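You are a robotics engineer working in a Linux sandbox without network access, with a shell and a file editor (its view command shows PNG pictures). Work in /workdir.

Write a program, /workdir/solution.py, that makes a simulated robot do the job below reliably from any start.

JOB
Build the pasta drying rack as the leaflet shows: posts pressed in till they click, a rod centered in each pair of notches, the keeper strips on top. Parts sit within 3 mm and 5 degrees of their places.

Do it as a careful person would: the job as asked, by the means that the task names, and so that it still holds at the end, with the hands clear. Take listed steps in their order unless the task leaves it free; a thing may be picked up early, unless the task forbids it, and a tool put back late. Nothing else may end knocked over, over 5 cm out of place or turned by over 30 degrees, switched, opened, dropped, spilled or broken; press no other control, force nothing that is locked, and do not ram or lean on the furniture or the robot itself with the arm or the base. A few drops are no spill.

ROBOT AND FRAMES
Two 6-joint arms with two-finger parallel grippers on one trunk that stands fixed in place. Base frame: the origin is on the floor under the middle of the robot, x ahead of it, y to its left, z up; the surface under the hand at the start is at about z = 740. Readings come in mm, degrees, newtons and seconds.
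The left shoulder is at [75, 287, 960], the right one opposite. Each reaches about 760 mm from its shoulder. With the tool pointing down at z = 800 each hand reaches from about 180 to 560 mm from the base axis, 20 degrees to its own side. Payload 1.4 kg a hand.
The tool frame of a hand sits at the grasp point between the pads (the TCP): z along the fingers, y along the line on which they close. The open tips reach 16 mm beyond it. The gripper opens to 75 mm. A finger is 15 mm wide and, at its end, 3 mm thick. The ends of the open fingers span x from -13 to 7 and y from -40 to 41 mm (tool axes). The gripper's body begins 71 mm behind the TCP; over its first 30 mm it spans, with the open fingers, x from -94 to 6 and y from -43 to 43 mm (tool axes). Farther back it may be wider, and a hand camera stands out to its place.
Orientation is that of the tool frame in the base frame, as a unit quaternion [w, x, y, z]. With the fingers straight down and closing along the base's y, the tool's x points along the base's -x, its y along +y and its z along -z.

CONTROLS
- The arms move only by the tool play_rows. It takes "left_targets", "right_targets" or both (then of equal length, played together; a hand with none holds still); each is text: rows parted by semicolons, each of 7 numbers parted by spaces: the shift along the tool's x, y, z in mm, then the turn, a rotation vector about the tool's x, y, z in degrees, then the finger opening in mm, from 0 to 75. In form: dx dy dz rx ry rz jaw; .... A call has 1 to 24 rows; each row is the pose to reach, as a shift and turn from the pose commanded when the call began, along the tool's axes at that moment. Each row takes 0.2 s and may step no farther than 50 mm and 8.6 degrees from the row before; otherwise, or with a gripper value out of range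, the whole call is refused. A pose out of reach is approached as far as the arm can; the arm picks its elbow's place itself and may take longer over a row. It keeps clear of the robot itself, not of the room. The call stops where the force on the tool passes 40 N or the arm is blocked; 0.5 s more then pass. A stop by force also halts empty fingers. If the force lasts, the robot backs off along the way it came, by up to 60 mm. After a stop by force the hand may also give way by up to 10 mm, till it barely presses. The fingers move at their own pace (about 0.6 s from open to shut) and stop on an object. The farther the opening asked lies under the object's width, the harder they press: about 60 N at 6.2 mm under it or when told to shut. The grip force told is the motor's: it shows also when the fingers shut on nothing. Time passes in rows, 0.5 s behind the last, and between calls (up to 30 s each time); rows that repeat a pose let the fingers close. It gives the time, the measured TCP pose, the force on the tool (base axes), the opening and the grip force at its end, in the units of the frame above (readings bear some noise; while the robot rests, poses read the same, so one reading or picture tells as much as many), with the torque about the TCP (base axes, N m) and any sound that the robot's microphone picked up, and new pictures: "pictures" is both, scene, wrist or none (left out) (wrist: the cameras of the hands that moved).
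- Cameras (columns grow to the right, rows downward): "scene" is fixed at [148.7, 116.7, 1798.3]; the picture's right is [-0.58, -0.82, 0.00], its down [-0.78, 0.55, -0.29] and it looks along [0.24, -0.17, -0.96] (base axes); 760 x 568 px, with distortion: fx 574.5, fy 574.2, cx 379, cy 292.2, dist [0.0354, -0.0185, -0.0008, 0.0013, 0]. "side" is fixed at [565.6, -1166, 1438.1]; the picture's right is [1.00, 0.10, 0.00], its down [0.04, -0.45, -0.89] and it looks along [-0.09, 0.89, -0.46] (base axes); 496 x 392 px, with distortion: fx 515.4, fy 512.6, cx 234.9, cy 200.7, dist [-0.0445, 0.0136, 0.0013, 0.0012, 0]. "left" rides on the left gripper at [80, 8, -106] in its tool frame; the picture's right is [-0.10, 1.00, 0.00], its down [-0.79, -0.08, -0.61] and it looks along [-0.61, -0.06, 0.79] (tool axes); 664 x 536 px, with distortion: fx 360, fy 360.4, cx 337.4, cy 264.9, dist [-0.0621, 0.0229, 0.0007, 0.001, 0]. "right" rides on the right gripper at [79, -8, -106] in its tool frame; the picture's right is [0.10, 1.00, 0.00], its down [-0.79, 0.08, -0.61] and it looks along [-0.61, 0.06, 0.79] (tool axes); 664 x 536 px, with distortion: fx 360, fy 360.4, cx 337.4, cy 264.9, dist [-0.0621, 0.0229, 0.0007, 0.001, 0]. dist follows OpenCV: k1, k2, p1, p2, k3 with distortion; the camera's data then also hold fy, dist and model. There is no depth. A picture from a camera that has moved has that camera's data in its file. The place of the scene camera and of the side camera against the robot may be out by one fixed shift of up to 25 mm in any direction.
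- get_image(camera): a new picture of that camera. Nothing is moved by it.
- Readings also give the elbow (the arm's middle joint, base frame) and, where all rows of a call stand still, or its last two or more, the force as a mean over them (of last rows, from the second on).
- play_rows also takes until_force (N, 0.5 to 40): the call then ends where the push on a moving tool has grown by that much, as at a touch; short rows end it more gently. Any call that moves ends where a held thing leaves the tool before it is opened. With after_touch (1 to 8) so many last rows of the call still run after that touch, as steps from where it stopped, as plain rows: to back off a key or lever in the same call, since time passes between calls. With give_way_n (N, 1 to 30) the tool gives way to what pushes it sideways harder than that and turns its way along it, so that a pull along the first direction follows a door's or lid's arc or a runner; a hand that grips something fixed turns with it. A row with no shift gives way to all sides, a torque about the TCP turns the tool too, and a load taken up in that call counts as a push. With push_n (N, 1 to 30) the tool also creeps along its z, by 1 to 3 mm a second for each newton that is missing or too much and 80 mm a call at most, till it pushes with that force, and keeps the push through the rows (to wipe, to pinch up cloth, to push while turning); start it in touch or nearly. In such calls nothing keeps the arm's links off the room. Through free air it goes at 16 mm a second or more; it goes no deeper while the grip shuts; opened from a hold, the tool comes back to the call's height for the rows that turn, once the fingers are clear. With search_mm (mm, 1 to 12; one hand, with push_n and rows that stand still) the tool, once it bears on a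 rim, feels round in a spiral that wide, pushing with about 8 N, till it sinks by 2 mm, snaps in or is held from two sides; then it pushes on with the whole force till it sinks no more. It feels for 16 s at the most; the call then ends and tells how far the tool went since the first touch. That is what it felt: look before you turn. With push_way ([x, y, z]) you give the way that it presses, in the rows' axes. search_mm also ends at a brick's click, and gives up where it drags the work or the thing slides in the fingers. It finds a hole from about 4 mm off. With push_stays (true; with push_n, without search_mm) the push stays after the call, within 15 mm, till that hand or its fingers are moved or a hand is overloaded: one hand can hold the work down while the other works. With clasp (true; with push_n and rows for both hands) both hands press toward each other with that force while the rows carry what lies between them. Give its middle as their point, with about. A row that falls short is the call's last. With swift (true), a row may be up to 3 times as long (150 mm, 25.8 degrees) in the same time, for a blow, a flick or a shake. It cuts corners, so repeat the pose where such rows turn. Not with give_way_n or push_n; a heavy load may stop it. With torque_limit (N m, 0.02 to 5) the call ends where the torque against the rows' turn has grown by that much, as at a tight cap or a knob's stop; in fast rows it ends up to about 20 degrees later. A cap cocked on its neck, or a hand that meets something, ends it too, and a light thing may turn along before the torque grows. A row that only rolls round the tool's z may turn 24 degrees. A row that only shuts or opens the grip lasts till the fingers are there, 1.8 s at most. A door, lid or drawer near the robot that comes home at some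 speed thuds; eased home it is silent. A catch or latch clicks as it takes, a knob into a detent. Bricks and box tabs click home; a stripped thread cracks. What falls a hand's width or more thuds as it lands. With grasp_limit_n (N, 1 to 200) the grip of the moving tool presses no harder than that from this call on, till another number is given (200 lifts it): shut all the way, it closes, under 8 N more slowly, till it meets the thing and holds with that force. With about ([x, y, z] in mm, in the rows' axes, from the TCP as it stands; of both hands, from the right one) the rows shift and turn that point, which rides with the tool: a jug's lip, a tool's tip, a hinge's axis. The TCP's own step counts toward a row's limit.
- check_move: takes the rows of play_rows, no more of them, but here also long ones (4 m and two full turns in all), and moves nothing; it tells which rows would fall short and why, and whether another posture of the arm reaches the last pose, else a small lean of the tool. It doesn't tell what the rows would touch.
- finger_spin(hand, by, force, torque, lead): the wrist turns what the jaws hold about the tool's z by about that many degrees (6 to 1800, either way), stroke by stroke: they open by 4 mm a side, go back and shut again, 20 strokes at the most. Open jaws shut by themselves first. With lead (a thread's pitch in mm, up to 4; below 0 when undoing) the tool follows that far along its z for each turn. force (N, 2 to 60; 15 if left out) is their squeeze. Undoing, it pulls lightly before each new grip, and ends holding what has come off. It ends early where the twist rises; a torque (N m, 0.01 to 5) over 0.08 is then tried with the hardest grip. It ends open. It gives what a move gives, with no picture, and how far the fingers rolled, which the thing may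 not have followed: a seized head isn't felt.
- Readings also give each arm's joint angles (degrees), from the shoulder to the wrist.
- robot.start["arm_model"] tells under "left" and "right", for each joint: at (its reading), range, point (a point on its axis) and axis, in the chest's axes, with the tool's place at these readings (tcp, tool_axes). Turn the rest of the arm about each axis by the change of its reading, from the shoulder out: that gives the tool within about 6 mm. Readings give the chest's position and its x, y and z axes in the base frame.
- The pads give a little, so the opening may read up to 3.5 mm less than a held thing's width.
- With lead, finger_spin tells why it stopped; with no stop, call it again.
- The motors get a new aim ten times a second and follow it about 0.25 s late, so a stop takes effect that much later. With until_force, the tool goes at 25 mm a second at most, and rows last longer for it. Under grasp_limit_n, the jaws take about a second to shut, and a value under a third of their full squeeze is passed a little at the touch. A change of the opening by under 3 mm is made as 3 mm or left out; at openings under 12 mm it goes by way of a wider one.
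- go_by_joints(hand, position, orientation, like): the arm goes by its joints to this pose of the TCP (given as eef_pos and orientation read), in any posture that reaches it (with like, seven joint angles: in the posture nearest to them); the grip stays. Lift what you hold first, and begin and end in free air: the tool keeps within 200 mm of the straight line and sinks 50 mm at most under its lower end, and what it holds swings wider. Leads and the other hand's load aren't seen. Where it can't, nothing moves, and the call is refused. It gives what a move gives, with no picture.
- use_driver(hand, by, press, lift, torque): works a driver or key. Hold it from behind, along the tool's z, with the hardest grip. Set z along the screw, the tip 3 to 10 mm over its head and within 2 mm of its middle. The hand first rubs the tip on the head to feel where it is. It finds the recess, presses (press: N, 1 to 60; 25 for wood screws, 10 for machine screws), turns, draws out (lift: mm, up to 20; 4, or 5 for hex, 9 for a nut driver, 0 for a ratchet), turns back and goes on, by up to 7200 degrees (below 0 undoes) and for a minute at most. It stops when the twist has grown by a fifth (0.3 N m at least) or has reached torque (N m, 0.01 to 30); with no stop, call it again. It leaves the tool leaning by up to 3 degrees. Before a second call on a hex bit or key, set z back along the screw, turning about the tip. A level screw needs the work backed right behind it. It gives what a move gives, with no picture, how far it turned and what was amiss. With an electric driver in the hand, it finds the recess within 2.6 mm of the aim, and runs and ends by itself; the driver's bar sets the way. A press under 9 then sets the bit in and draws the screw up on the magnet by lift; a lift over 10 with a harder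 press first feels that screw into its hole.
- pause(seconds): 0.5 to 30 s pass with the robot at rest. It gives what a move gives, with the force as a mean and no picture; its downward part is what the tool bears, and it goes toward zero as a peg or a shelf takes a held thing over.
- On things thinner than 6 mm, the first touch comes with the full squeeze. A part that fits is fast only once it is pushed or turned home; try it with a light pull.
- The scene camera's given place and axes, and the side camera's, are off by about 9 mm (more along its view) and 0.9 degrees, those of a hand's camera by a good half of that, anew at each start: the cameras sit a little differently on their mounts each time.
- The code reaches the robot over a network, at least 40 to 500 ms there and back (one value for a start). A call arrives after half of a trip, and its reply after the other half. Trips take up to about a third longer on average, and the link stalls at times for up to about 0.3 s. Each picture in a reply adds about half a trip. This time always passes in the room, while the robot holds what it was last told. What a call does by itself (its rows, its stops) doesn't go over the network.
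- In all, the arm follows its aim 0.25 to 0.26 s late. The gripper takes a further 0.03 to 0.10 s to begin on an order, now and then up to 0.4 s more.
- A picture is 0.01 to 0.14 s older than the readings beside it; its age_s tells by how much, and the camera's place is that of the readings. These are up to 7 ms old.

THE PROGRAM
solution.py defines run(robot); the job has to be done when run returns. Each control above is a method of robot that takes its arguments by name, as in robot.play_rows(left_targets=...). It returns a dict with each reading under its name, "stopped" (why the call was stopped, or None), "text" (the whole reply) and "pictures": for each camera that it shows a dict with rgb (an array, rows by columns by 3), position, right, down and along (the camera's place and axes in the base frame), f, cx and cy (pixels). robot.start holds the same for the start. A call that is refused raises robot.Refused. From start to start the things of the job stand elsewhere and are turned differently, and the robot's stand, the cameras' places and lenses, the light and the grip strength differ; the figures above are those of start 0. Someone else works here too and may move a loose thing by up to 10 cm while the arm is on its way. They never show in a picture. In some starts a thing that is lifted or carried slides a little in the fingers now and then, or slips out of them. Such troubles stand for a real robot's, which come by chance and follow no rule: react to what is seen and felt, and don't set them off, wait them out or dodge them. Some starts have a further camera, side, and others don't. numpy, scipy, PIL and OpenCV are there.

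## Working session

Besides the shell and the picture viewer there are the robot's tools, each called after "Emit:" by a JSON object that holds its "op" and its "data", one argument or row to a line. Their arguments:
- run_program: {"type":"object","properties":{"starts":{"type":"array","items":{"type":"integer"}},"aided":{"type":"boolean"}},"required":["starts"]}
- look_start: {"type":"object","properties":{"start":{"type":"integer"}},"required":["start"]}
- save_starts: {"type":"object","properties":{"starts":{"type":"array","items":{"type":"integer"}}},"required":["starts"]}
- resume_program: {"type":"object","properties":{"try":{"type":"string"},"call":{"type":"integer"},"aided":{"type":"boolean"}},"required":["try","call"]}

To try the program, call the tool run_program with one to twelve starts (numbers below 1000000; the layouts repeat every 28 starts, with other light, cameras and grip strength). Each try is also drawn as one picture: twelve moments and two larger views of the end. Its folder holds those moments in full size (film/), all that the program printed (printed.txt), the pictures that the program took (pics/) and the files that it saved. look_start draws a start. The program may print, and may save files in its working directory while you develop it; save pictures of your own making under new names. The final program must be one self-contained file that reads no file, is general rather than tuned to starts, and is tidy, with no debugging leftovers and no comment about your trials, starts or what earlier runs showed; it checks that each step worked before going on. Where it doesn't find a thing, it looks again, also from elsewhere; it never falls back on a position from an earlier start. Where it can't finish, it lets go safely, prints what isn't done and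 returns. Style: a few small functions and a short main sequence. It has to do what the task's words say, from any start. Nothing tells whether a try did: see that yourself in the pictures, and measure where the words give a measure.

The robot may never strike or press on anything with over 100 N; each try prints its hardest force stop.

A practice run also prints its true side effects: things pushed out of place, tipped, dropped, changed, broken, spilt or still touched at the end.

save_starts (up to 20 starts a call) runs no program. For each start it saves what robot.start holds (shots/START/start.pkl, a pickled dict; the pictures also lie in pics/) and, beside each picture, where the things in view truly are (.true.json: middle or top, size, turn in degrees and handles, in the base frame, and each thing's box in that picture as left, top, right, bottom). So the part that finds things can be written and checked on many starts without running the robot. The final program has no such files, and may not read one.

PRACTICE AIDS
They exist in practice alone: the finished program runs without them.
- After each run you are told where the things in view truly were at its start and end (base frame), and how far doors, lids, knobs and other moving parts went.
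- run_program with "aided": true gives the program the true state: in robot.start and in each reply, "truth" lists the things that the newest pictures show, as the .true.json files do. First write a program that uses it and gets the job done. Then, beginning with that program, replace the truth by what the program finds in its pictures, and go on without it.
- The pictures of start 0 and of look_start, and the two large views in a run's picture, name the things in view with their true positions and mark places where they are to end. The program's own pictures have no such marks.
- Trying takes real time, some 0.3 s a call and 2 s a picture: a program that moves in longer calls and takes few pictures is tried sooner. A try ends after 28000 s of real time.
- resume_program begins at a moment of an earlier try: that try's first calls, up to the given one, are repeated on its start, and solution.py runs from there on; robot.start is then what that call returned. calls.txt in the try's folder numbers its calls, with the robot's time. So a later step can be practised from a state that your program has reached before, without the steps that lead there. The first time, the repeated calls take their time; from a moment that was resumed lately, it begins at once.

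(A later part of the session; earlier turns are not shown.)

```bash
cd /workdir/dev; head -120 ../runs/015_start42/dev.txt | cut -c1-160 | grep -v "pale"; ls ../runs/015_start42/film
```

```text
[7 13]    peak 2.07 [465.   182.07 760.  ] 96
[7 13]    fit base 131 0.78
[7 13]    peak 1.82 [ 465.65 -184.27  760.  ] 14
[7 13]    fit holder 54 0.64
[7 13]    fit post 32 0.01
[7 13]    fit post 28 0.24
[7 13]    fit post 38 0.04
[7 13]    fit post 33 0.03
[7 13]    peak 1.79 [302.93 252.   751.  ] 88
[7 13]    peak 1.79 [ 227. -262.  751.] 90
[7 13]    peak 1.77 [236.6  290.21 751.  ] 94
[7 13]    peak 1.77 [523.53 -52.73 751.  ] 8
[7 13]    peak 1.75 [353.77 -73.55 751.  ] 8
[7 13]    peak 1.75 [218.29 -93.   751.  ] 94
[7 13]    peak 1.73 [296.86  78.11 751.  ] 88
[7 13]    peak 1.72 [245.75 116.43 751.  ] 94
[7 13]    peak 1.6 [572. 509. 751.] 90
[7 13]    peak 1.58 [ 599.07 -180.4   751.  ] 150
[7 13]    peak 1.53 [466.1  505.09 751.  ] 92
[7 13]    peak 1.52 [288.21 498.32 751.  ] 94
[7 13]    peak 1.52 [536. 509. 751.] 90
[7 13]    peak 1.5 [324.14 530.15 751.  ] 92
[7 13]    peak 1.48 [361.27 498.43 751.  ] 92
[7 13]    peak 1.47 [501.11 507.19 751.  ] 94
[7 13]    peak 1.38 [431. 503. 751.] 90
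[7 13]    peak 1.35 [ 511.91 -199.37  751.  ] 150
[7 13]    peak 1.24 [ 414.96 -216.55  751.  ] 158
[7 13]    fit post 65 0.75
[7 13]    fit post 65 0.75
[7 13]    fit post 65 0.75
[7 13]    fit post 32 0.01
[7 13]    fit post 28 0.24
[7 13]    fit post 38 0.04
[7 13]    fit post 34 0.03
[7 13]    peak 1.79 [ 227. -262.  751.] 90
[7 13]    peak 1.78 [236.6  290.21 751.  ] 94
[7 13]    peak 1.77 [523.53 -52.73 751.  ] 8
[7 13]    peak 1.76 [353.35 -70.58 751.  ] 8
[7 13]    peak 1.74 [218.29 -93.   751.  ] 94
[7 13]    peak 1.72 [245.75 116.43 751.  ] 94
[7 13]    peak 1.62 [296.  77. 751.] 90
[7 13]    peak 1.6 [572. 509. 751.] 90
[7 13]    peak 1.58 [ 599.07 -180.4   751.  ] 150
[7 13]    peak 1.52 [466.1  505.09 751.  ] 92
[7 13]    peak 1.52 [536. 509. 751.] 90
[7 13]    peak 1.51 [288.16 528.9  751.  ] 92
[7 13]    peak 1.49 [324.14 530.15 751.  ] 92
[7 13]    peak 1.48 [361.27 498.43 751.  ] 92
[7 13]    peak 1.47 [501.11 507.19 751.  ] 94
[7 13]    peak 1.38 [431. 503. 751.] 90
[7 13]    peak 1.34 [ 511.91 -199.37  751.  ] 150
[7 13]    peak 1.24 [ 414.96 -216.55  751.  ] 158
[7 13]    fit post 69 0.7
[7 13]    fit post 69 0.67
[7 13]    fit post 69 0.7
[7 13]    fit post 33 0.01
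[7 13]    fit post 28 0.24
[7 13]    fit post 39 0.05
[7 13]    fit post 34 0.03
[7 13]    peak 1.78 [236.39 293.2  751.  ] 94
[7 13]    peak 1.77 [522.6  -50.19 751.  ] 6
[7 13]    peak 1.76 [355.83 -70.73 751.  ] 6
[7 13]    peak 1.72 [245.75 116.43 751.  ] 94
[7 13]    peak 1.61 [296.  77. 751.] 90
[7 13]    peak 1.58 [218.08 -90.01 751.  ] 94
[7 13]    peak 1.57 [ 596.47 -178.9   751.  ] 150
[7 13]    peak 1.57 [575. 512. 751.] 90
[7 13]    peak 1.53 [291.2  498.53 751.  ] 94
[7 13]    peak 1.52 [464.95 538.07 751.  ] 92
[7 13]    peak 1.5 [536. 509. 751.] 90
[7 13]    peak 1.5 [500.92 539.33 751.  ] 92
[7 13]    peak 1.48 [360.01 534.41 751.  ] 92
[7 13]    peak 1.46 [324.03 533.15 751.  ] 92
[7 13]    peak 1.38 [425.17 503.66 751.  ] 96
[7 13]    peak 1.33 [ 511.91 -199.37  751.  ] 150
[7 13]    peak 1.24 [ 416.08 -213.77  751.  ] 158
[7 13]    fit post 66 0.75
[7 13]    fit post 66 0.76
[7 13]    fit post 66 0.76
[7 13]    fit post 33 0.01
[7 13]    fit post 28 0.24
[7 13]    fit post 38 0.04
[7 13]    fit post 34 0.03
[7 13]    peak 1.77 [522.6  -50.19 751.  ] 6
[7 13]    peak 1.76 [355.83 -70.73 751.  ] 6
[7 13]    peak 1.6 [296.  80. 751.] 90
[7 13]    peak 1.59 [248.53 116.26 751.  ] 92
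[7 13]    peak 1.58 [218.08 -90.01 751.  ] 94
[7 13]    peak 1.57 [575. 512. 751.] 90
[7 13]    peak 1.57 [ 596.47 -178.9   751.  ] 150
[7 13]    peak 1.53 [291.2  498.53 751.  ] 94
[7 13]    peak 1.52 [464.95 538.07 751.  ] 92
[7 13]    peak 1.5 [536. 509. 751.] 90
[7 13]    peak 1.49 [500.92 539.33 751.  ] 92
[7 13]    peak 1.48 [360.01 534.41 751.  ] 92
[7 13]    peak 1.46 [324.03 533.15 751.  ] 92
[7 13]    peak 1.38 [424.86 506.65 751.  ] 96
[7 13]    peak 1.34 [ 513.41 -196.77  751.  ] 150
[7 13]    peak 1.24 [ 416.08 -213.77  751.  ] 158
[7 13]    fit post 66 0.71
[7 13]    fit post 66 0.73
[7 13]    fit post 66 0.73
[7 13]    peak 1.45 [439.37 -61.95 755.  ] 6
[7 13]    peak 1.44 [ 219.71 -175.92  755.  ] 92
[7 13]    peak 1.42 [299. 164. 755.] 90
[7 13]    peak 1.39 [239.89 200.22 755.  ] 94
[7 13]    fit rail 70 1.0
[7 13]    peak 1.44 [439.37 -61.95 755.  ] 6
[7 13]    peak 1.44 [ 219.71 -175.92  755.  ] 92
[7 13]    peak 1.38 [239.89 200.22 755.  ] 94
[7 13]    fit rail 77 1.0
[7 13]    peak 1.44 [439.37 -61.95 749.  ] 6
[7 13]    peak 1.43 [ 219.71 -175.92  749.  ] 92
[7 13]    fit strip 73 0.99
[7 13]    peak 1.43 [ 219.71 -175.92  749.  ] 92
[7 13]    fit strip 43 0.95
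[7 13]    peak 1.94 [567.51 523.64 758.  ] 92
[7 13]    peak 1.93 [498.55 521.24 758.  ] 92
[7 13]    peak 1.92 [288.79 510.91 758.  ] 92
[7 13]    peak 1.9 [531.53 522.39 758.  ] 92
00_0s.png
01_387s.png
02_598s.png
03_893s.png
04_986s.png
05_1159s.png
06_1215s.png
07_1334s.png
08_1372s.png
09_1497s.png
10_1587s.png
11_1658s.png
```

View /workdir/runs/015_start42/film.png

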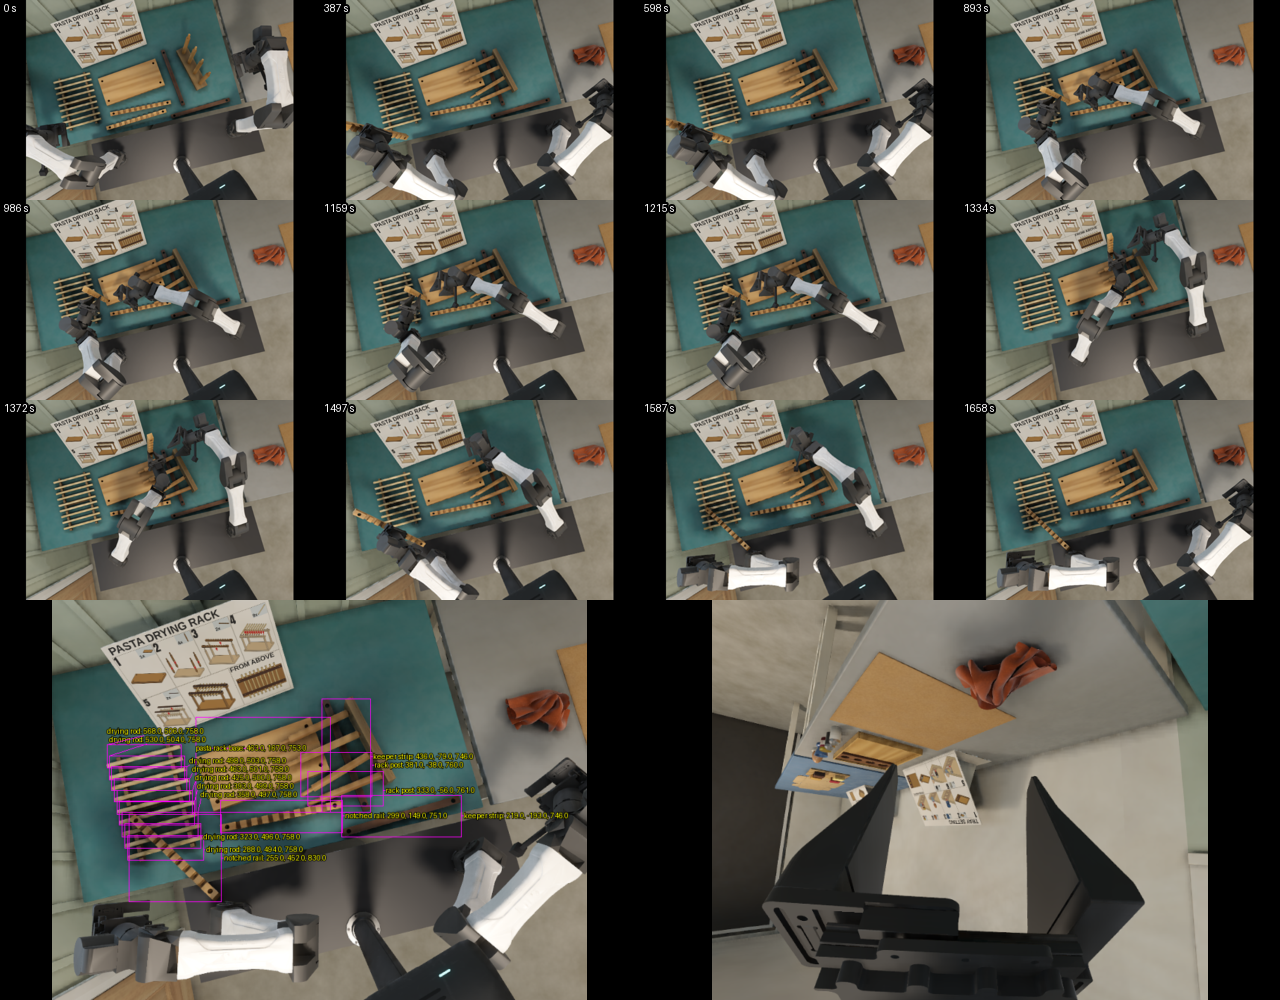

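```bash
cd /workdir; wc -l src/*; ls runs | tail -15; ls dev
```

```text
  120 src/a_geometry.py
  169 src/b_shapes.py
  198 src/c_estimate.py
  184 src/d_views.py
  142 src/e_finding.py
  220 src/f_motion.py
  125 src/g_grasps.py
  134 src/h_looking.py
  191 src/h_skills.py
  200 src/i_building.py
   25 src/z_main.py
 1708 total
014_start37
014_start7
014_start8
015_start38
015_start39
015_start41
015_start42
015_start44
015_start45
015_start46
015_start47
015_start49
015_start50
015_start52
015_start53
a.py
aid.py
arm006.pkl
base.py
cal0.pkl
cal0.py
calls.py
det.py
dry.py
e1.py
e2.py
e3.py
e4.py
e5.py
e6.py
ed.py
fake.py
ft.py
geo.py
keep.py
keep2.py
lay.py
lib.py
mk.sh
mont.py
mv.py
pl.py
replay.py
rp.py
show.py
t.py
t2.py
vis.py
why.py
wrap.py
x1.py
```

```bash
cd /workdir; cat src/a_geometry.py src/b_shapes.py src/c_estimate.py
```

```text
"""Builds the pasta drying rack: posts, rails, rods, keeper strips.

One estimate holds the poses of all parts and the errors of both arms and all cameras. Every
picture refines it, by fitting the edges of the parts' models. Units: mm, degrees, newtons.
"""
import copy
import itertools
from collections import namedtuple

import cv2
import numpy as np
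from numpy.linalg import inv, norm
from scipy.spatial.distance import cdist
from scipy.spatial.transform import Rotation

X, Y, Z = np.eye(3)
RANDOM = np.random.default_rng(0)


class Trouble(Exception):
    """A step did not work out."""


# ---------------------------------------------------------------- geometry

def pose(at=(0, 0, 0), turn=(0, 0, 0)):
    T = np.eye(4)
    T[:3, :3], T[:3, 3] = Rotation.from_rotvec(np.array(turn, float), degrees=True).as_matrix(), at
    return T


def turned(*turn):
    return pose(turn=turn)


def shifted(*at):
    return pose(at)


def turn_of(T):
    return Rotation.from_matrix(T[:3, :3]).as_rotvec(degrees=True)


def offset(A, B):
    """Shift and turn from pose A to pose B, in A's axes."""
    D = inv(A) @ B
    return np.r_[D[:3, 3], turn_of(D)]


def apply(T, points):
    return np.asarray(points) @ np.swapaxes(T[..., :3, :3], -1, -2) + (T[..., None, :3, 3] if T.ndim > 2 else T[:3, 3])


def unit(v):
    return v / np.maximum(norm(v, axis=-1, keepdims=True), 1e-9)


def ramp(x, low, high):
    return np.clip((x - low) / (high - low), 0, 1)


def between(A, B, n):
    """n poses on the straight way from A to B, ending at B."""
    d = offset(A, B)
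    return np.array([A @ pose(d[:3] * f, d[3:] * f) for f in np.arange(1, n + 1) / n])


# ---------------------------------------------------------------- the arm's links

LINKS = [((0, 0, 0), 2), ((20, 0, 0), 1), ((0, 0, 264), 1), ((245, 0, 60), 1), ((74, 0, 0), 2), ((0, 0, 0), 0)]
TOOL = pose((166.3, 0, -44), (0, 90, 0))
JOINT_LOW = np.array([-110, -88, -62, -88, -88, -118])
JOINT_HIGH = np.array([110, 118, 85, 88, 88, 118])


def link_poses(q):
    """Poses of the six links and the tool, seen from the shoulder, for one or many postures."""
    q = np.radians(q)
    T, out = np.eye(4), []
    for k, (at, axis) in enumerate(LINKS):
        i, j = (axis + 1) % 3, (axis + 2) % 3
        L = np.tile(np.eye(4), q.shape[:-1] + (1, 1))
        L[..., :3, 3] = at
        L[..., i, i] = L[..., j, j] = np.cos(q[..., k])
        L[..., j, i], L[..., i, j] = np.sin(q[..., k]), -np.sin(q[..., k])
        T = T @ L
        out.append(T)
    return np.array(out + [T @ TOOL])


def joint_angles(T):
    """Postures for one or many tool poses, seen from the shoulder; nan beyond the arm's length."""
    x, z = T[..., :3, 0], T[..., :3, 2]
    wrist = T[..., :3, 3] - 44 * x - 166.3 * z
    swing = np.arctan2(wrist[..., 1], wrist[..., 0])
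    ahead = np.stack([np.cos(swing), np.sin(swing), 0 * swing], -1)
    left = np.cross(Z, ahead)
    yaw = np.arcsin(np.clip((z * left).sum(-1), -1, 1))
    pitch = np.arctan2(-z[..., 2], (z * ahead).sum(-1))
    r = (wrist * ahead).sum(-1) - 20 - 74 * np.cos(pitch)
    h = wrist[..., 2] + 74 * np.sin(pitch)
    d, upper, fore = np.hypot(r, h), 264, np.hypot(245, 60)
    with np.errstate(invalid='ignore'):
        lift = np.pi / 2 - np.arctan2(h, r) - np.arccos((upper ** 2 + d ** 2 - fore ** 2) / (2 * upper * d))
        bend = np.pi / 2 + np.arctan2(60, 245) - np.arccos((upper ** 2 + fore ** 2 - d ** 2) / (2 * upper * fore))
    up = ahead * np.sin(pitch)[..., None] + Z * np.cos(pitch)[..., None]
    roll = np.arctan2((T[..., :3, 1] * up).sum(-1), -(x * up).sum(-1))
    return np.degrees(np.stack([swing, lift, bend, pitch - lift - bend, yaw, roll], -1))


def leeway(q):
    """Degrees left to the nearest joint limit."""
    return np.nan_to_num(np.minimum(q - JOINT_LOW, JOINT_HIGH - q), nan=-90).min(-1)


def jacobian(q, point=(0, 0, 0)):
    """How far a point, given in the tool's axes, goes for each joint's turn (mm per rad)."""
    links = link_poses(q)
    point = (links[6] @ [*point, 1])[..., :3]
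    return np.stack([np.cross(T[..., :3, axis], point - T[..., :3, 3]) for T, (_, axis) in zip(links, LINKS)], -1)


# ---------------------------------------------------------------- models of the things

TABLE = 740                 # height of the table top
SPAN, GAUGE = 160, 62       # the posts' places along and across the base
DECK = 26.7                 # top of the base over the table
TENON, BARREL, PIN = 16, 190, 42
HOLDER = 24                 # height of the block that the posts come in
CRADLE = 18                 # height of the rods' middles as they come
PITCH = 32                  # from notch to notch
UP = turned(0, -90, 0)      # stands a thing on its end
RAIL_LEVEL = DECK + BARREL
SEATS = {'post': [shifted(x, y, DECK) @ UP for y in (GAUGE, -GAUGE) for x in (SPAN, -SPAN)],
         'rail': [shifted(0, y, RAIL_LEVEL + 11) for y in (-GAUGE, GAUGE)],
         'rod': [pose((PITCH * k, 0, RAIL_LEVEL + 16), 90 * Z) for k in range(-4, 5)],
         'strip': [shifted(0, y, RAIL_LEVEL + 28) for y in (-GAUGE, GAUGE)]}
OUTLINE, CREASE, HOLE, GLOSSY = range(4)    # sorts of edges; glossy: the outline of dark wood, which may look grey


class Shape:
    """Edges for fitting to pictures, and solids that hide and obstruct. The long axis is x."""

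    def __init__(self, kind):
        self.kind = kind
        self.edges = np.zeros((0, 13))      # point, tangent, normals of the two faces, sort
        self.rings = np.zeros((0, 3))       # round bodies: x, radius, slope
        self.solids = np.zeros((0, 7))      # low corner, high corner, round or not

    def line(self, a, b, face, other, margin=1.5):
        a, way = np.array(a, float), np.subtract(b, a)
        steps = np.linspace(margin, norm(way) - margin, max(2, int(norm(way) / (2 if norm(way) < 30 else 4))))
        self.edges = np.r_[self.edges, [[*(a + s * unit(way)), *unit(way), *face, *other, OUTLINE] for s in steps]]

    def circle(self, middle, radius, face, sort):
        for angle in range(0, 360, 15):
            out = apply(pose(turn=face * angle), Y)
            side = -out if sort == HOLE else out
            self.edges = np.r_[self.edges, [[*(middle + radius * out), *np.cross(face, out), *face, *side, sort]]]

    def solid(self, low, high, round_=False):
        self.solids = np.r_[self.solids, [[*low, *high, round_]]]
        return self

    def box(self, low, high):
        ends, axes = np.array([low, high], float), np.eye(3)
        for i, u, v in itertools.product(range(3), (0, 1), (0, 1)):
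            j, k = (i + 1) % 3, (i + 2) % 3
            corner = axes[j] * ends[u] + axes[k] * ends[v]
            self.line(*(corner + axes[i] * ends), axes[j] * (2 * u - 1), axes[k] * (2 * v - 1))
        return self.solid(low, high)

    def barrel(self, x0, x1, r0, r1=None):
        r1, n = r1 or r0, max(2, int((x1 - x0) / 3))
        f = (np.arange(n) + .5) / n
        self.rings = np.r_[self.rings, np.c_[x0 + f * (x1 - x0), r0 + f * (r1 - r0), np.full(n, (r1 - r0) / (x1 - x0))]]
        return self.solid((x0, -min(r0, r1), -min(r0, r1)), (x1, min(r0, r1), min(r0, r1)), True)

    def balls(self):
        if self.kind == 'post':
            return np.r_[beads((6 - TENON, 0, 0), (BARREL + PIN - 6, 0, 0), 6), beads((8, 0, 0), (BARREL - 8, 0, 0), 12)]
        length, width = self.solids[:, 3:5].max(0)
        return beads((width - length, 0, 0), (length - width, 0, 0), width + 1)

    def seen_from(self, eye):
        """Points, tangents, outward directions and sorts of the edges that face the eye."""
        at, tangent, face, other = np.split(self.edges[:, :12], 4, 1)
        sort, view = self.edges[:, 12].astype(int), unit(eye - at)
        a, b = (view * face).sum(1), (view * other).sum(1)
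        out = np.where((sort == HOLE)[:, None], other, face + other)
        sort = np.where((sort == OUTLINE) & (np.minimum(a, b) > .02), CREASE, sort)
        keep = np.choose(sort, [np.maximum(a, b) > .1, np.minimum(a, b) > .1, a > .2])
        sort[(sort == OUTLINE) & (self.kind == 'strip')] = GLOSSY
        found = [(at[keep], tangent[keep], out[keep], sort[keep])]
        x, radius, slope = self.rings.T
        for sign in (-1, 1):
            graze = np.arccos(np.clip((radius + slope * (eye[0] - x)) / norm(eye[1:]), -1, 1))
            angle = np.arctan2(eye[2], eye[1]) + sign * graze
            out = np.c_[0 * x, np.cos(angle), np.sin(angle)]
            found.append((out * radius[:, None] + np.outer(x, X), X + out * slope[:, None], out, np.full(len(x), OUTLINE)))
        return [np.concatenate(column) for column in zip(*found)]

    def hides(self, points, eye):
        way = eye - points
        way[np.abs(way) < 1e-6] = 1e-6
        hidden = np.zeros(len(points), bool)
        for *corners, round_ in self.solids:
            a, b = (np.add(corners[:3], .4) - points) / way, (np.add(corners[3:], -.4) - points) / way
            enter, leave = np.minimum(a, b).max(1), np.maximum(a, b).min(1)
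            if round_:
                square = (way[:, 1:] ** 2).sum(1)
                middle = -(points[:, 1:] * way[:, 1:]).sum(1) / square
                half = middle ** 2 - ((points[:, 1:] ** 2).sum(1) - (corners[5] - .4) ** 2) / square
                half = np.sign(half) * np.sqrt(np.abs(half))
                enter, leave = np.maximum(enter, middle - half), np.minimum(leave, middle + half)
            hidden |= (leave > enter) & (leave > 0) & (enter < 1)
        return hidden


def base_shape():
    shape = Shape('base').box((-180, -85, 3), (180, 85, DECK))
    for x, y in itertools.product((-SPAN, SPAN), (-GAUGE, GAUGE)):
        shape.circle(np.array([x, y, DECK]), 6.25, Z, HOLE)
    return shape


def post_shape():
    shape = Shape('post').barrel(-TENON, 0, 6).barrel(0, BARREL, 11)
    shape.barrel(BARREL, BARREL + PIN - 6, 6).barrel(BARREL + PIN - 6, BARREL + PIN, 6, 3.5)
    for x, radius, face in ((-TENON, 6, -X), (0, 11, -X), (BARREL, 11, X), (BARREL + PIN, 3.5, X)):
        shape.circle(x * X, radius, face, OUTLINE)
    return shape


def rail_shape():
    shape = Shape('rail').solid((-180, -11, -11), (180, 11, -1))
    cuts = [-180] + [PITCH * k + e * 6.5 for k in range(-4, 5) for e in (-1, 1)] + [180]
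    for a, b in zip(cuts[::2], cuts[1::2]):
        shape.solid((a, -11, -1), (b, 11, 11))
    for e in (-1, 1):
        shape.line((-180, 11 * e, -11), (180, 11 * e, -11), -Z, e * Y)
        for f in (-1, 1):
            shape.line((180 * e, -11, 11 * f), (180 * e, 11, 11 * f), f * Z, e * X)
            shape.line((180 * e, 11 * f, -11), (180 * e, 11 * f, 11), e * X, f * Y)
            shape.circle(np.array([SPAN * e, 0, 11 * f]), 6.55, f * Z, HOLE)
        for k, (a, b) in enumerate(zip(cuts, cuts[1:])):
            shape.line((a, 11 * e, (11, -1)[k % 2]), (b, 11 * e, (11, -1)[k % 2]), Z, e * Y, 3)
            for x, face in ((a, X), (b, -X)) if k % 2 else ():
                shape.line((x, 11 * e, -1), (x, 11 * e, 9), face, e * Y)
    return shape


def rod_shape():
    shape = Shape('rod').barrel(-110, 110, 6)
    for face in (-X, X):
        shape.circle(110 * face, 6, face, OUTLINE)
    return shape


def strip_shape():
    shape = Shape('strip').box((-180, -11, -6), (180, 11, 6))
    for x, face in itertools.product((-SPAN, SPAN), (-Z, Z)):
        shape.circle(x * X + 6 * face, 6.5, face, HOLE)
    return shape


def holder_shape():
    return Shape('holder').box((-135, -35, 0), (135, 35, HOLDER))


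def beads(a, b, radius, last_radius=None):
    """Balls (x, y, z, radius) in a row from a to b."""
    ends = np.array([[*a, radius], [*b, last_radius or radius]], float)
    return np.linspace(*ends, int(norm(np.subtract(b, a)) / ends[:, 3].mean() / 1.1) + 2)


# The robot's body as balls: on the links by their numbers, on the hand, and on a finger, whose pad is at y = 0.
LINK_BALLS = [(1, beads((0, 0, 155), (0, 0, 264), 45)),
              (2, beads((20, 0, 45), (245, 0, 60), 42, 38)),
              (3, beads((74, 0, 0), (74, 0, 60), 39))]
FIRST_OF_WRIST, FIRST_OF_HAND = np.cumsum([len(balls) for _, balls in LINK_BALLS])[1:]
HAND_BALLS = np.concatenate([beads((-44, 0, -170), (-44, 0, -110), 33),
                             *[beads((x, -32, -86), (x, 32, -86), 19) for x in (-79, -56, -32, -9)],
                             beads((-10, 0, -125), (70, 0, -115), 12), [[85, 0, -113, 24], [-78, 0, -108, 20]]])
FINGER_BALLS = np.concatenate([beads((3, 1, 13.5), (3, 2, -4), 2.5, 3.5), beads((-5, 1, 13.5), (-12, 2, -4), 2.5, 3.5),
                               beads((1, 3, -10), (-3, 12, -64), 5, 13), beads((-13, 3, -10), (-74, 12, -66), 5, 13),
                               beads((-16, 5, -28), (-38, 12, -64), 8, 13)])
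FINGER_CORNERS = np.array([(x, y, z) for xs, ys, z in (((-7, 6), (0, 3), 16), ((-85, 7), (0, 21), -71))
                           for x in xs for y in ys])


# ---------------------------------------------------------------- the estimate

class Estimate:
    """An extended Kalman filter. Its members own the unknowns, it keeps their covariance."""

    def __init__(self):
        self.covariance, self.members = np.zeros((0, 0)), []

    def add(self, member, doubt):
        n = len(self.covariance)
        self.members.append(member)
        self.covariance = np.pad(self.covariance, (0, len(doubt)))
        index = np.arange(n, n + len(doubt))
        self.fade(index, 0, doubt)
        return index

    def fade(self, index, keep, doubt):
        """Keep that share of what is known of these unknowns, and add doubt."""
        self.covariance[index] *= keep
        self.covariance[:, index] *= keep
        self.covariance[index, index] += np.square(doubt) + 1e-8

    def correct(self, change):
        for member in self.members:
            member.correct(change[member.index])


class Frame:
    """A pose with six unknowns (shift and turn in its own axes), riding on its parent."""

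    def __init__(self, estimate, local, doubt, parent=None):
        self.estimate, self.local, self.parent = estimate, local, parent
        self.index = estimate.add(self, np.broadcast_to(doubt, 6))

    def pose(self):
        return self.parent.pose() @ self.local if self.parent else self.local

    def put(self, T, doubt, parent=None):
        self.local, self.parent = inv(parent.pose()) @ T if parent else T, parent
        self.estimate.fade(self.index, 0, doubt)

    def blur(self, doubt, about=np.zeros(3)):
        """Allow for a shift, and a turn about this point, that may have happened unseen."""
        G = np.block([[np.eye(3), np.radians(np.cross(np.eye(3), about))], [np.zeros((3, 3)), np.eye(3)]]) * doubt
        self.estimate.covariance[np.ix_(self.index, self.index)] += G @ G.T

    def correct(self, change):
        self.local = self.local @ pose(change[:3], change[3:])

    def slopes(self, points, ways):
        """How far points that ride on this frame go along these ways, for each unknown."""
        T = self.pose()
        J = self.parent.slopes(points, ways) if self.parent else np.zeros((len(points), len(self.estimate.covariance)))
        J[:, self.index] += np.c_[ways @ T[:3, :3], np.radians(np.cross(points - T[:3, 3], ways)) @ T[:3, :3]]
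        return J


class Part(Frame):
    def __init__(self, estimate, shape):
        super().__init__(estimate, turned(0, 0, 90), 0)
        self.shape, self.kind = shape, shape.kind
        self.known = False      # whether the pose can be trusted
        self.seat = None        # the place in the rack that it fills
        self.clicked = False
        self.setbacks = 0       # failed tries at taking hold of it; they call for another grasp or another part

    def lose(self):
        self.put(self.pose(), 0, None if isinstance(self.parent, Arm) else self.parent)
        self.known = False


class Arm:
    """An arm's readings and commands, and the unknown errors between its readings and its true joints."""
    SLACK = .05

    def __init__(self, estimate, name, start):
        self.estimate, self.name, self.side = estimate, name, 1 if name == 'left' else -1
        self.root = shifted(60, 300 * self.side, 960)
        self.shoulder = Frame(estimate, self.root, [9, 9, 9, .5, .5, .5])
        doubt = np.r_[1, 1.3, 1.3, 3, 3, 2,                  # zero points
                      0, .25, .2, .25, .2, .1,               # sag
                      .15, .05, .05, .05, .06, .06,          # backlash
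                      [self.SLACK] * 6]                      # the rest, anew in each posture
        self.errors, self.index = np.zeros(24), estimate.add(self, doubt)
        self.friction = np.array([.22, .65, .55, .55, .45, .28])
        self.lead = np.zeros(6)         # by how much the command leads the readings
        self.way, self.bias = np.zeros(6), np.zeros(6)
        self.q, self.command, self.held = None, None, None
        self.read(start)
        self.opening, self.parked = self.width, self.out_of_view(start['pictures']['scene']['position'])
        mount = inv(self.root @ link_poses(self.q)[6]) @ camera_pose(start['pictures'][name])
        self.camera = Frame(estimate, mount, [4, 4, 4, .4, .4, .4], self)

    @property
    def rest(self):
        """The posture drawn back from over the table; less so with a part in the hand."""
        return np.array([40 * self.side, -35, 15, 60, 0, 0.]) if self.held else self.parked

    def out_of_view(self, eye):
        """The folded posture that hides least of the table from this eye."""
        table = np.array(list(itertools.product(range(170, 660, 20), range(-560, 661, 20), [TABLE])))
        postures = [np.array([swing * self.side, -45, 33, 60, 0, 0.]) for swing in (45, 55, 65, 75, 85)]
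        return max(postures, key=lambda posture: in_sight(table, eye, self.all_balls(posture), []).sum())

    def read(self, reply):
        angles = np.delete(reply[self.name + '_joint angles'], 2) - [0, 0, 90, 0, 90, 0]
        q = angles * [-self.side, 1, 1, 1, self.side, -self.side]
        miss = reply[self.name + '_eef_pos'] - (self.root @ link_poses(q)[6])[:3, 3]
        J = np.radians(jacobian(q))
        q = q + J.T @ np.linalg.solve(J @ J.T + 3 * np.eye(3), miss)
        if self.q is not None:
            keep = np.exp(-np.abs(q - self.q).max() / 15)
            self.errors[18:] *= keep
            self.estimate.fade(self.index[18:], keep, self.SLACK * np.sqrt(1 - keep ** 2))
        if self.command is not None:
            self.lead = joint_angles(inv(self.root) @ self.command) - q
        self.q, self.width = q, reply[self.name + '_gripper_width']
        self.force = np.array(reply.get(self.name + '_mean force', reply[self.name + '_contact_force']))  # DEV
        self.basis = self.error_basis(q, np.clip(self.lead / self.friction, -1, 1))
        self.correct(0)

    @staticmethod
    def error_basis(q, way):
        weight = -jacobian(q, (-35, 0, -110))[2] / [1, 400, 300, 120, 60, 20]
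        return np.c_[np.eye(6), np.diag(weight), np.diag(way), np.eye(6)]

    def correct(self, change):
        self.errors = self.errors + change
        self.joints = self.q + self.basis @ self.errors
        self.links = link_poses(self.joints)

    def pose(self):
        return self.shoulder.local @ self.links[6]

    def slopes(self, points, ways):
        J = self.shoulder.slopes(points, ways)
        for k, (T, (_, axis)) in enumerate(zip(self.shoulder.local @ self.links, LINKS)):
            J[:, self.index] += np.outer(np.radians(np.cross(points - T[:3, 3], ways) @ T[:3, axis]), self.basis[k])
        return J

    def posture(self, T):
        """True joint angles that bring the tool to T."""
        return joint_angles(inv(self.shoulder.local) @ T)

    def reading(self, joints, way=np.zeros(6)):
        """What the joints will read when they truly have these angles."""
        return joints - self.error_basis(joints, way) @ self.errors

    @staticmethod
    def yielding(joints, force, point=(0, 0, 0)):
        """By how much the soft joints give way when a point on the tool bears down with this force."""
        return -force * jacobian(joints, point)[..., 2, :] / STIFFNESS

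    def balls(self, joints=None, opening=None, root=None):
        """Middles (postures, balls, 3) and radii of the balls that make up the arm; the hand's come last."""
        root = self.shoulder.local if root is None else root
        links = root @ link_poses(np.atleast_2d(self.joints if joints is None else joints))
        finger = FINGER_BALLS + [0, (self.width if opening is None else opening) / 2, 0, 0]
        groups = LINK_BALLS + [(6, np.r_[HAND_BALLS, finger, finger * [1, -1, 1, 1]])]
        return (np.concatenate([apply(links[k], balls[:, :3]) for k, balls in groups], 1),
                np.concatenate([balls[:, 3] for _, balls in groups]))

    def bulk(self, postures, opening=None, cargo=True):
        """The same for the arm together with what it holds."""
        middles, radii = self.balls(postures, opening or max(self.width, self.opening))
        if cargo and self.held:
            balls = self.held.shape.balls()
            carried = self.shoulder.local @ link_poses(postures)[6] @ self.held.local
            middles, radii = np.concatenate([middles, apply(carried, balls[:, :3])], 1), np.r_[radii, balls[:, 3]]
        return middles, radii

    def all_balls(self, joints=None):
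        """Rows of x, y, z and radius."""
        middles, radii = self.balls(joints)
        return np.c_[middles.reshape(-1, 3), np.tile(radii, len(middles))]


# ---------------------------------------------------------------- pictures

TEAL = np.array([.605, 1, .97])


def camera_pose(picture):
    T = shifted(*picture['position'])
    T[:3, :3] = Rotation.from_matrix(np.c_[picture['right'], picture['down'], picture['along']]).as_matrix()
    return T


def project(picture, camera, points):
    local = apply(inv(camera), points)
    x, y = np.clip(local[:, :2] / np.maximum(local[:, 2:], 1e-3), -3, 3).T
    k1, k2, p1, p2 = picture.get('dist', np.zeros(4))[:4]
    r2 = x * x + y * y
    gain = 1 + k1 * np.minimum(r2, 2.5) + k2 * np.minimum(r2, 2.5) ** 2
    return np.c_[picture['cx'] + picture['f'] * (x * gain + 2 * p1 * x * y + p2 * (r2 + 2 * x * x)),
                 picture['cy'] + picture.get('fy', picture['f']) * (y * gain + p1 * (r2 + 2 * y * y) + 2 * p2 * x * y)]
```

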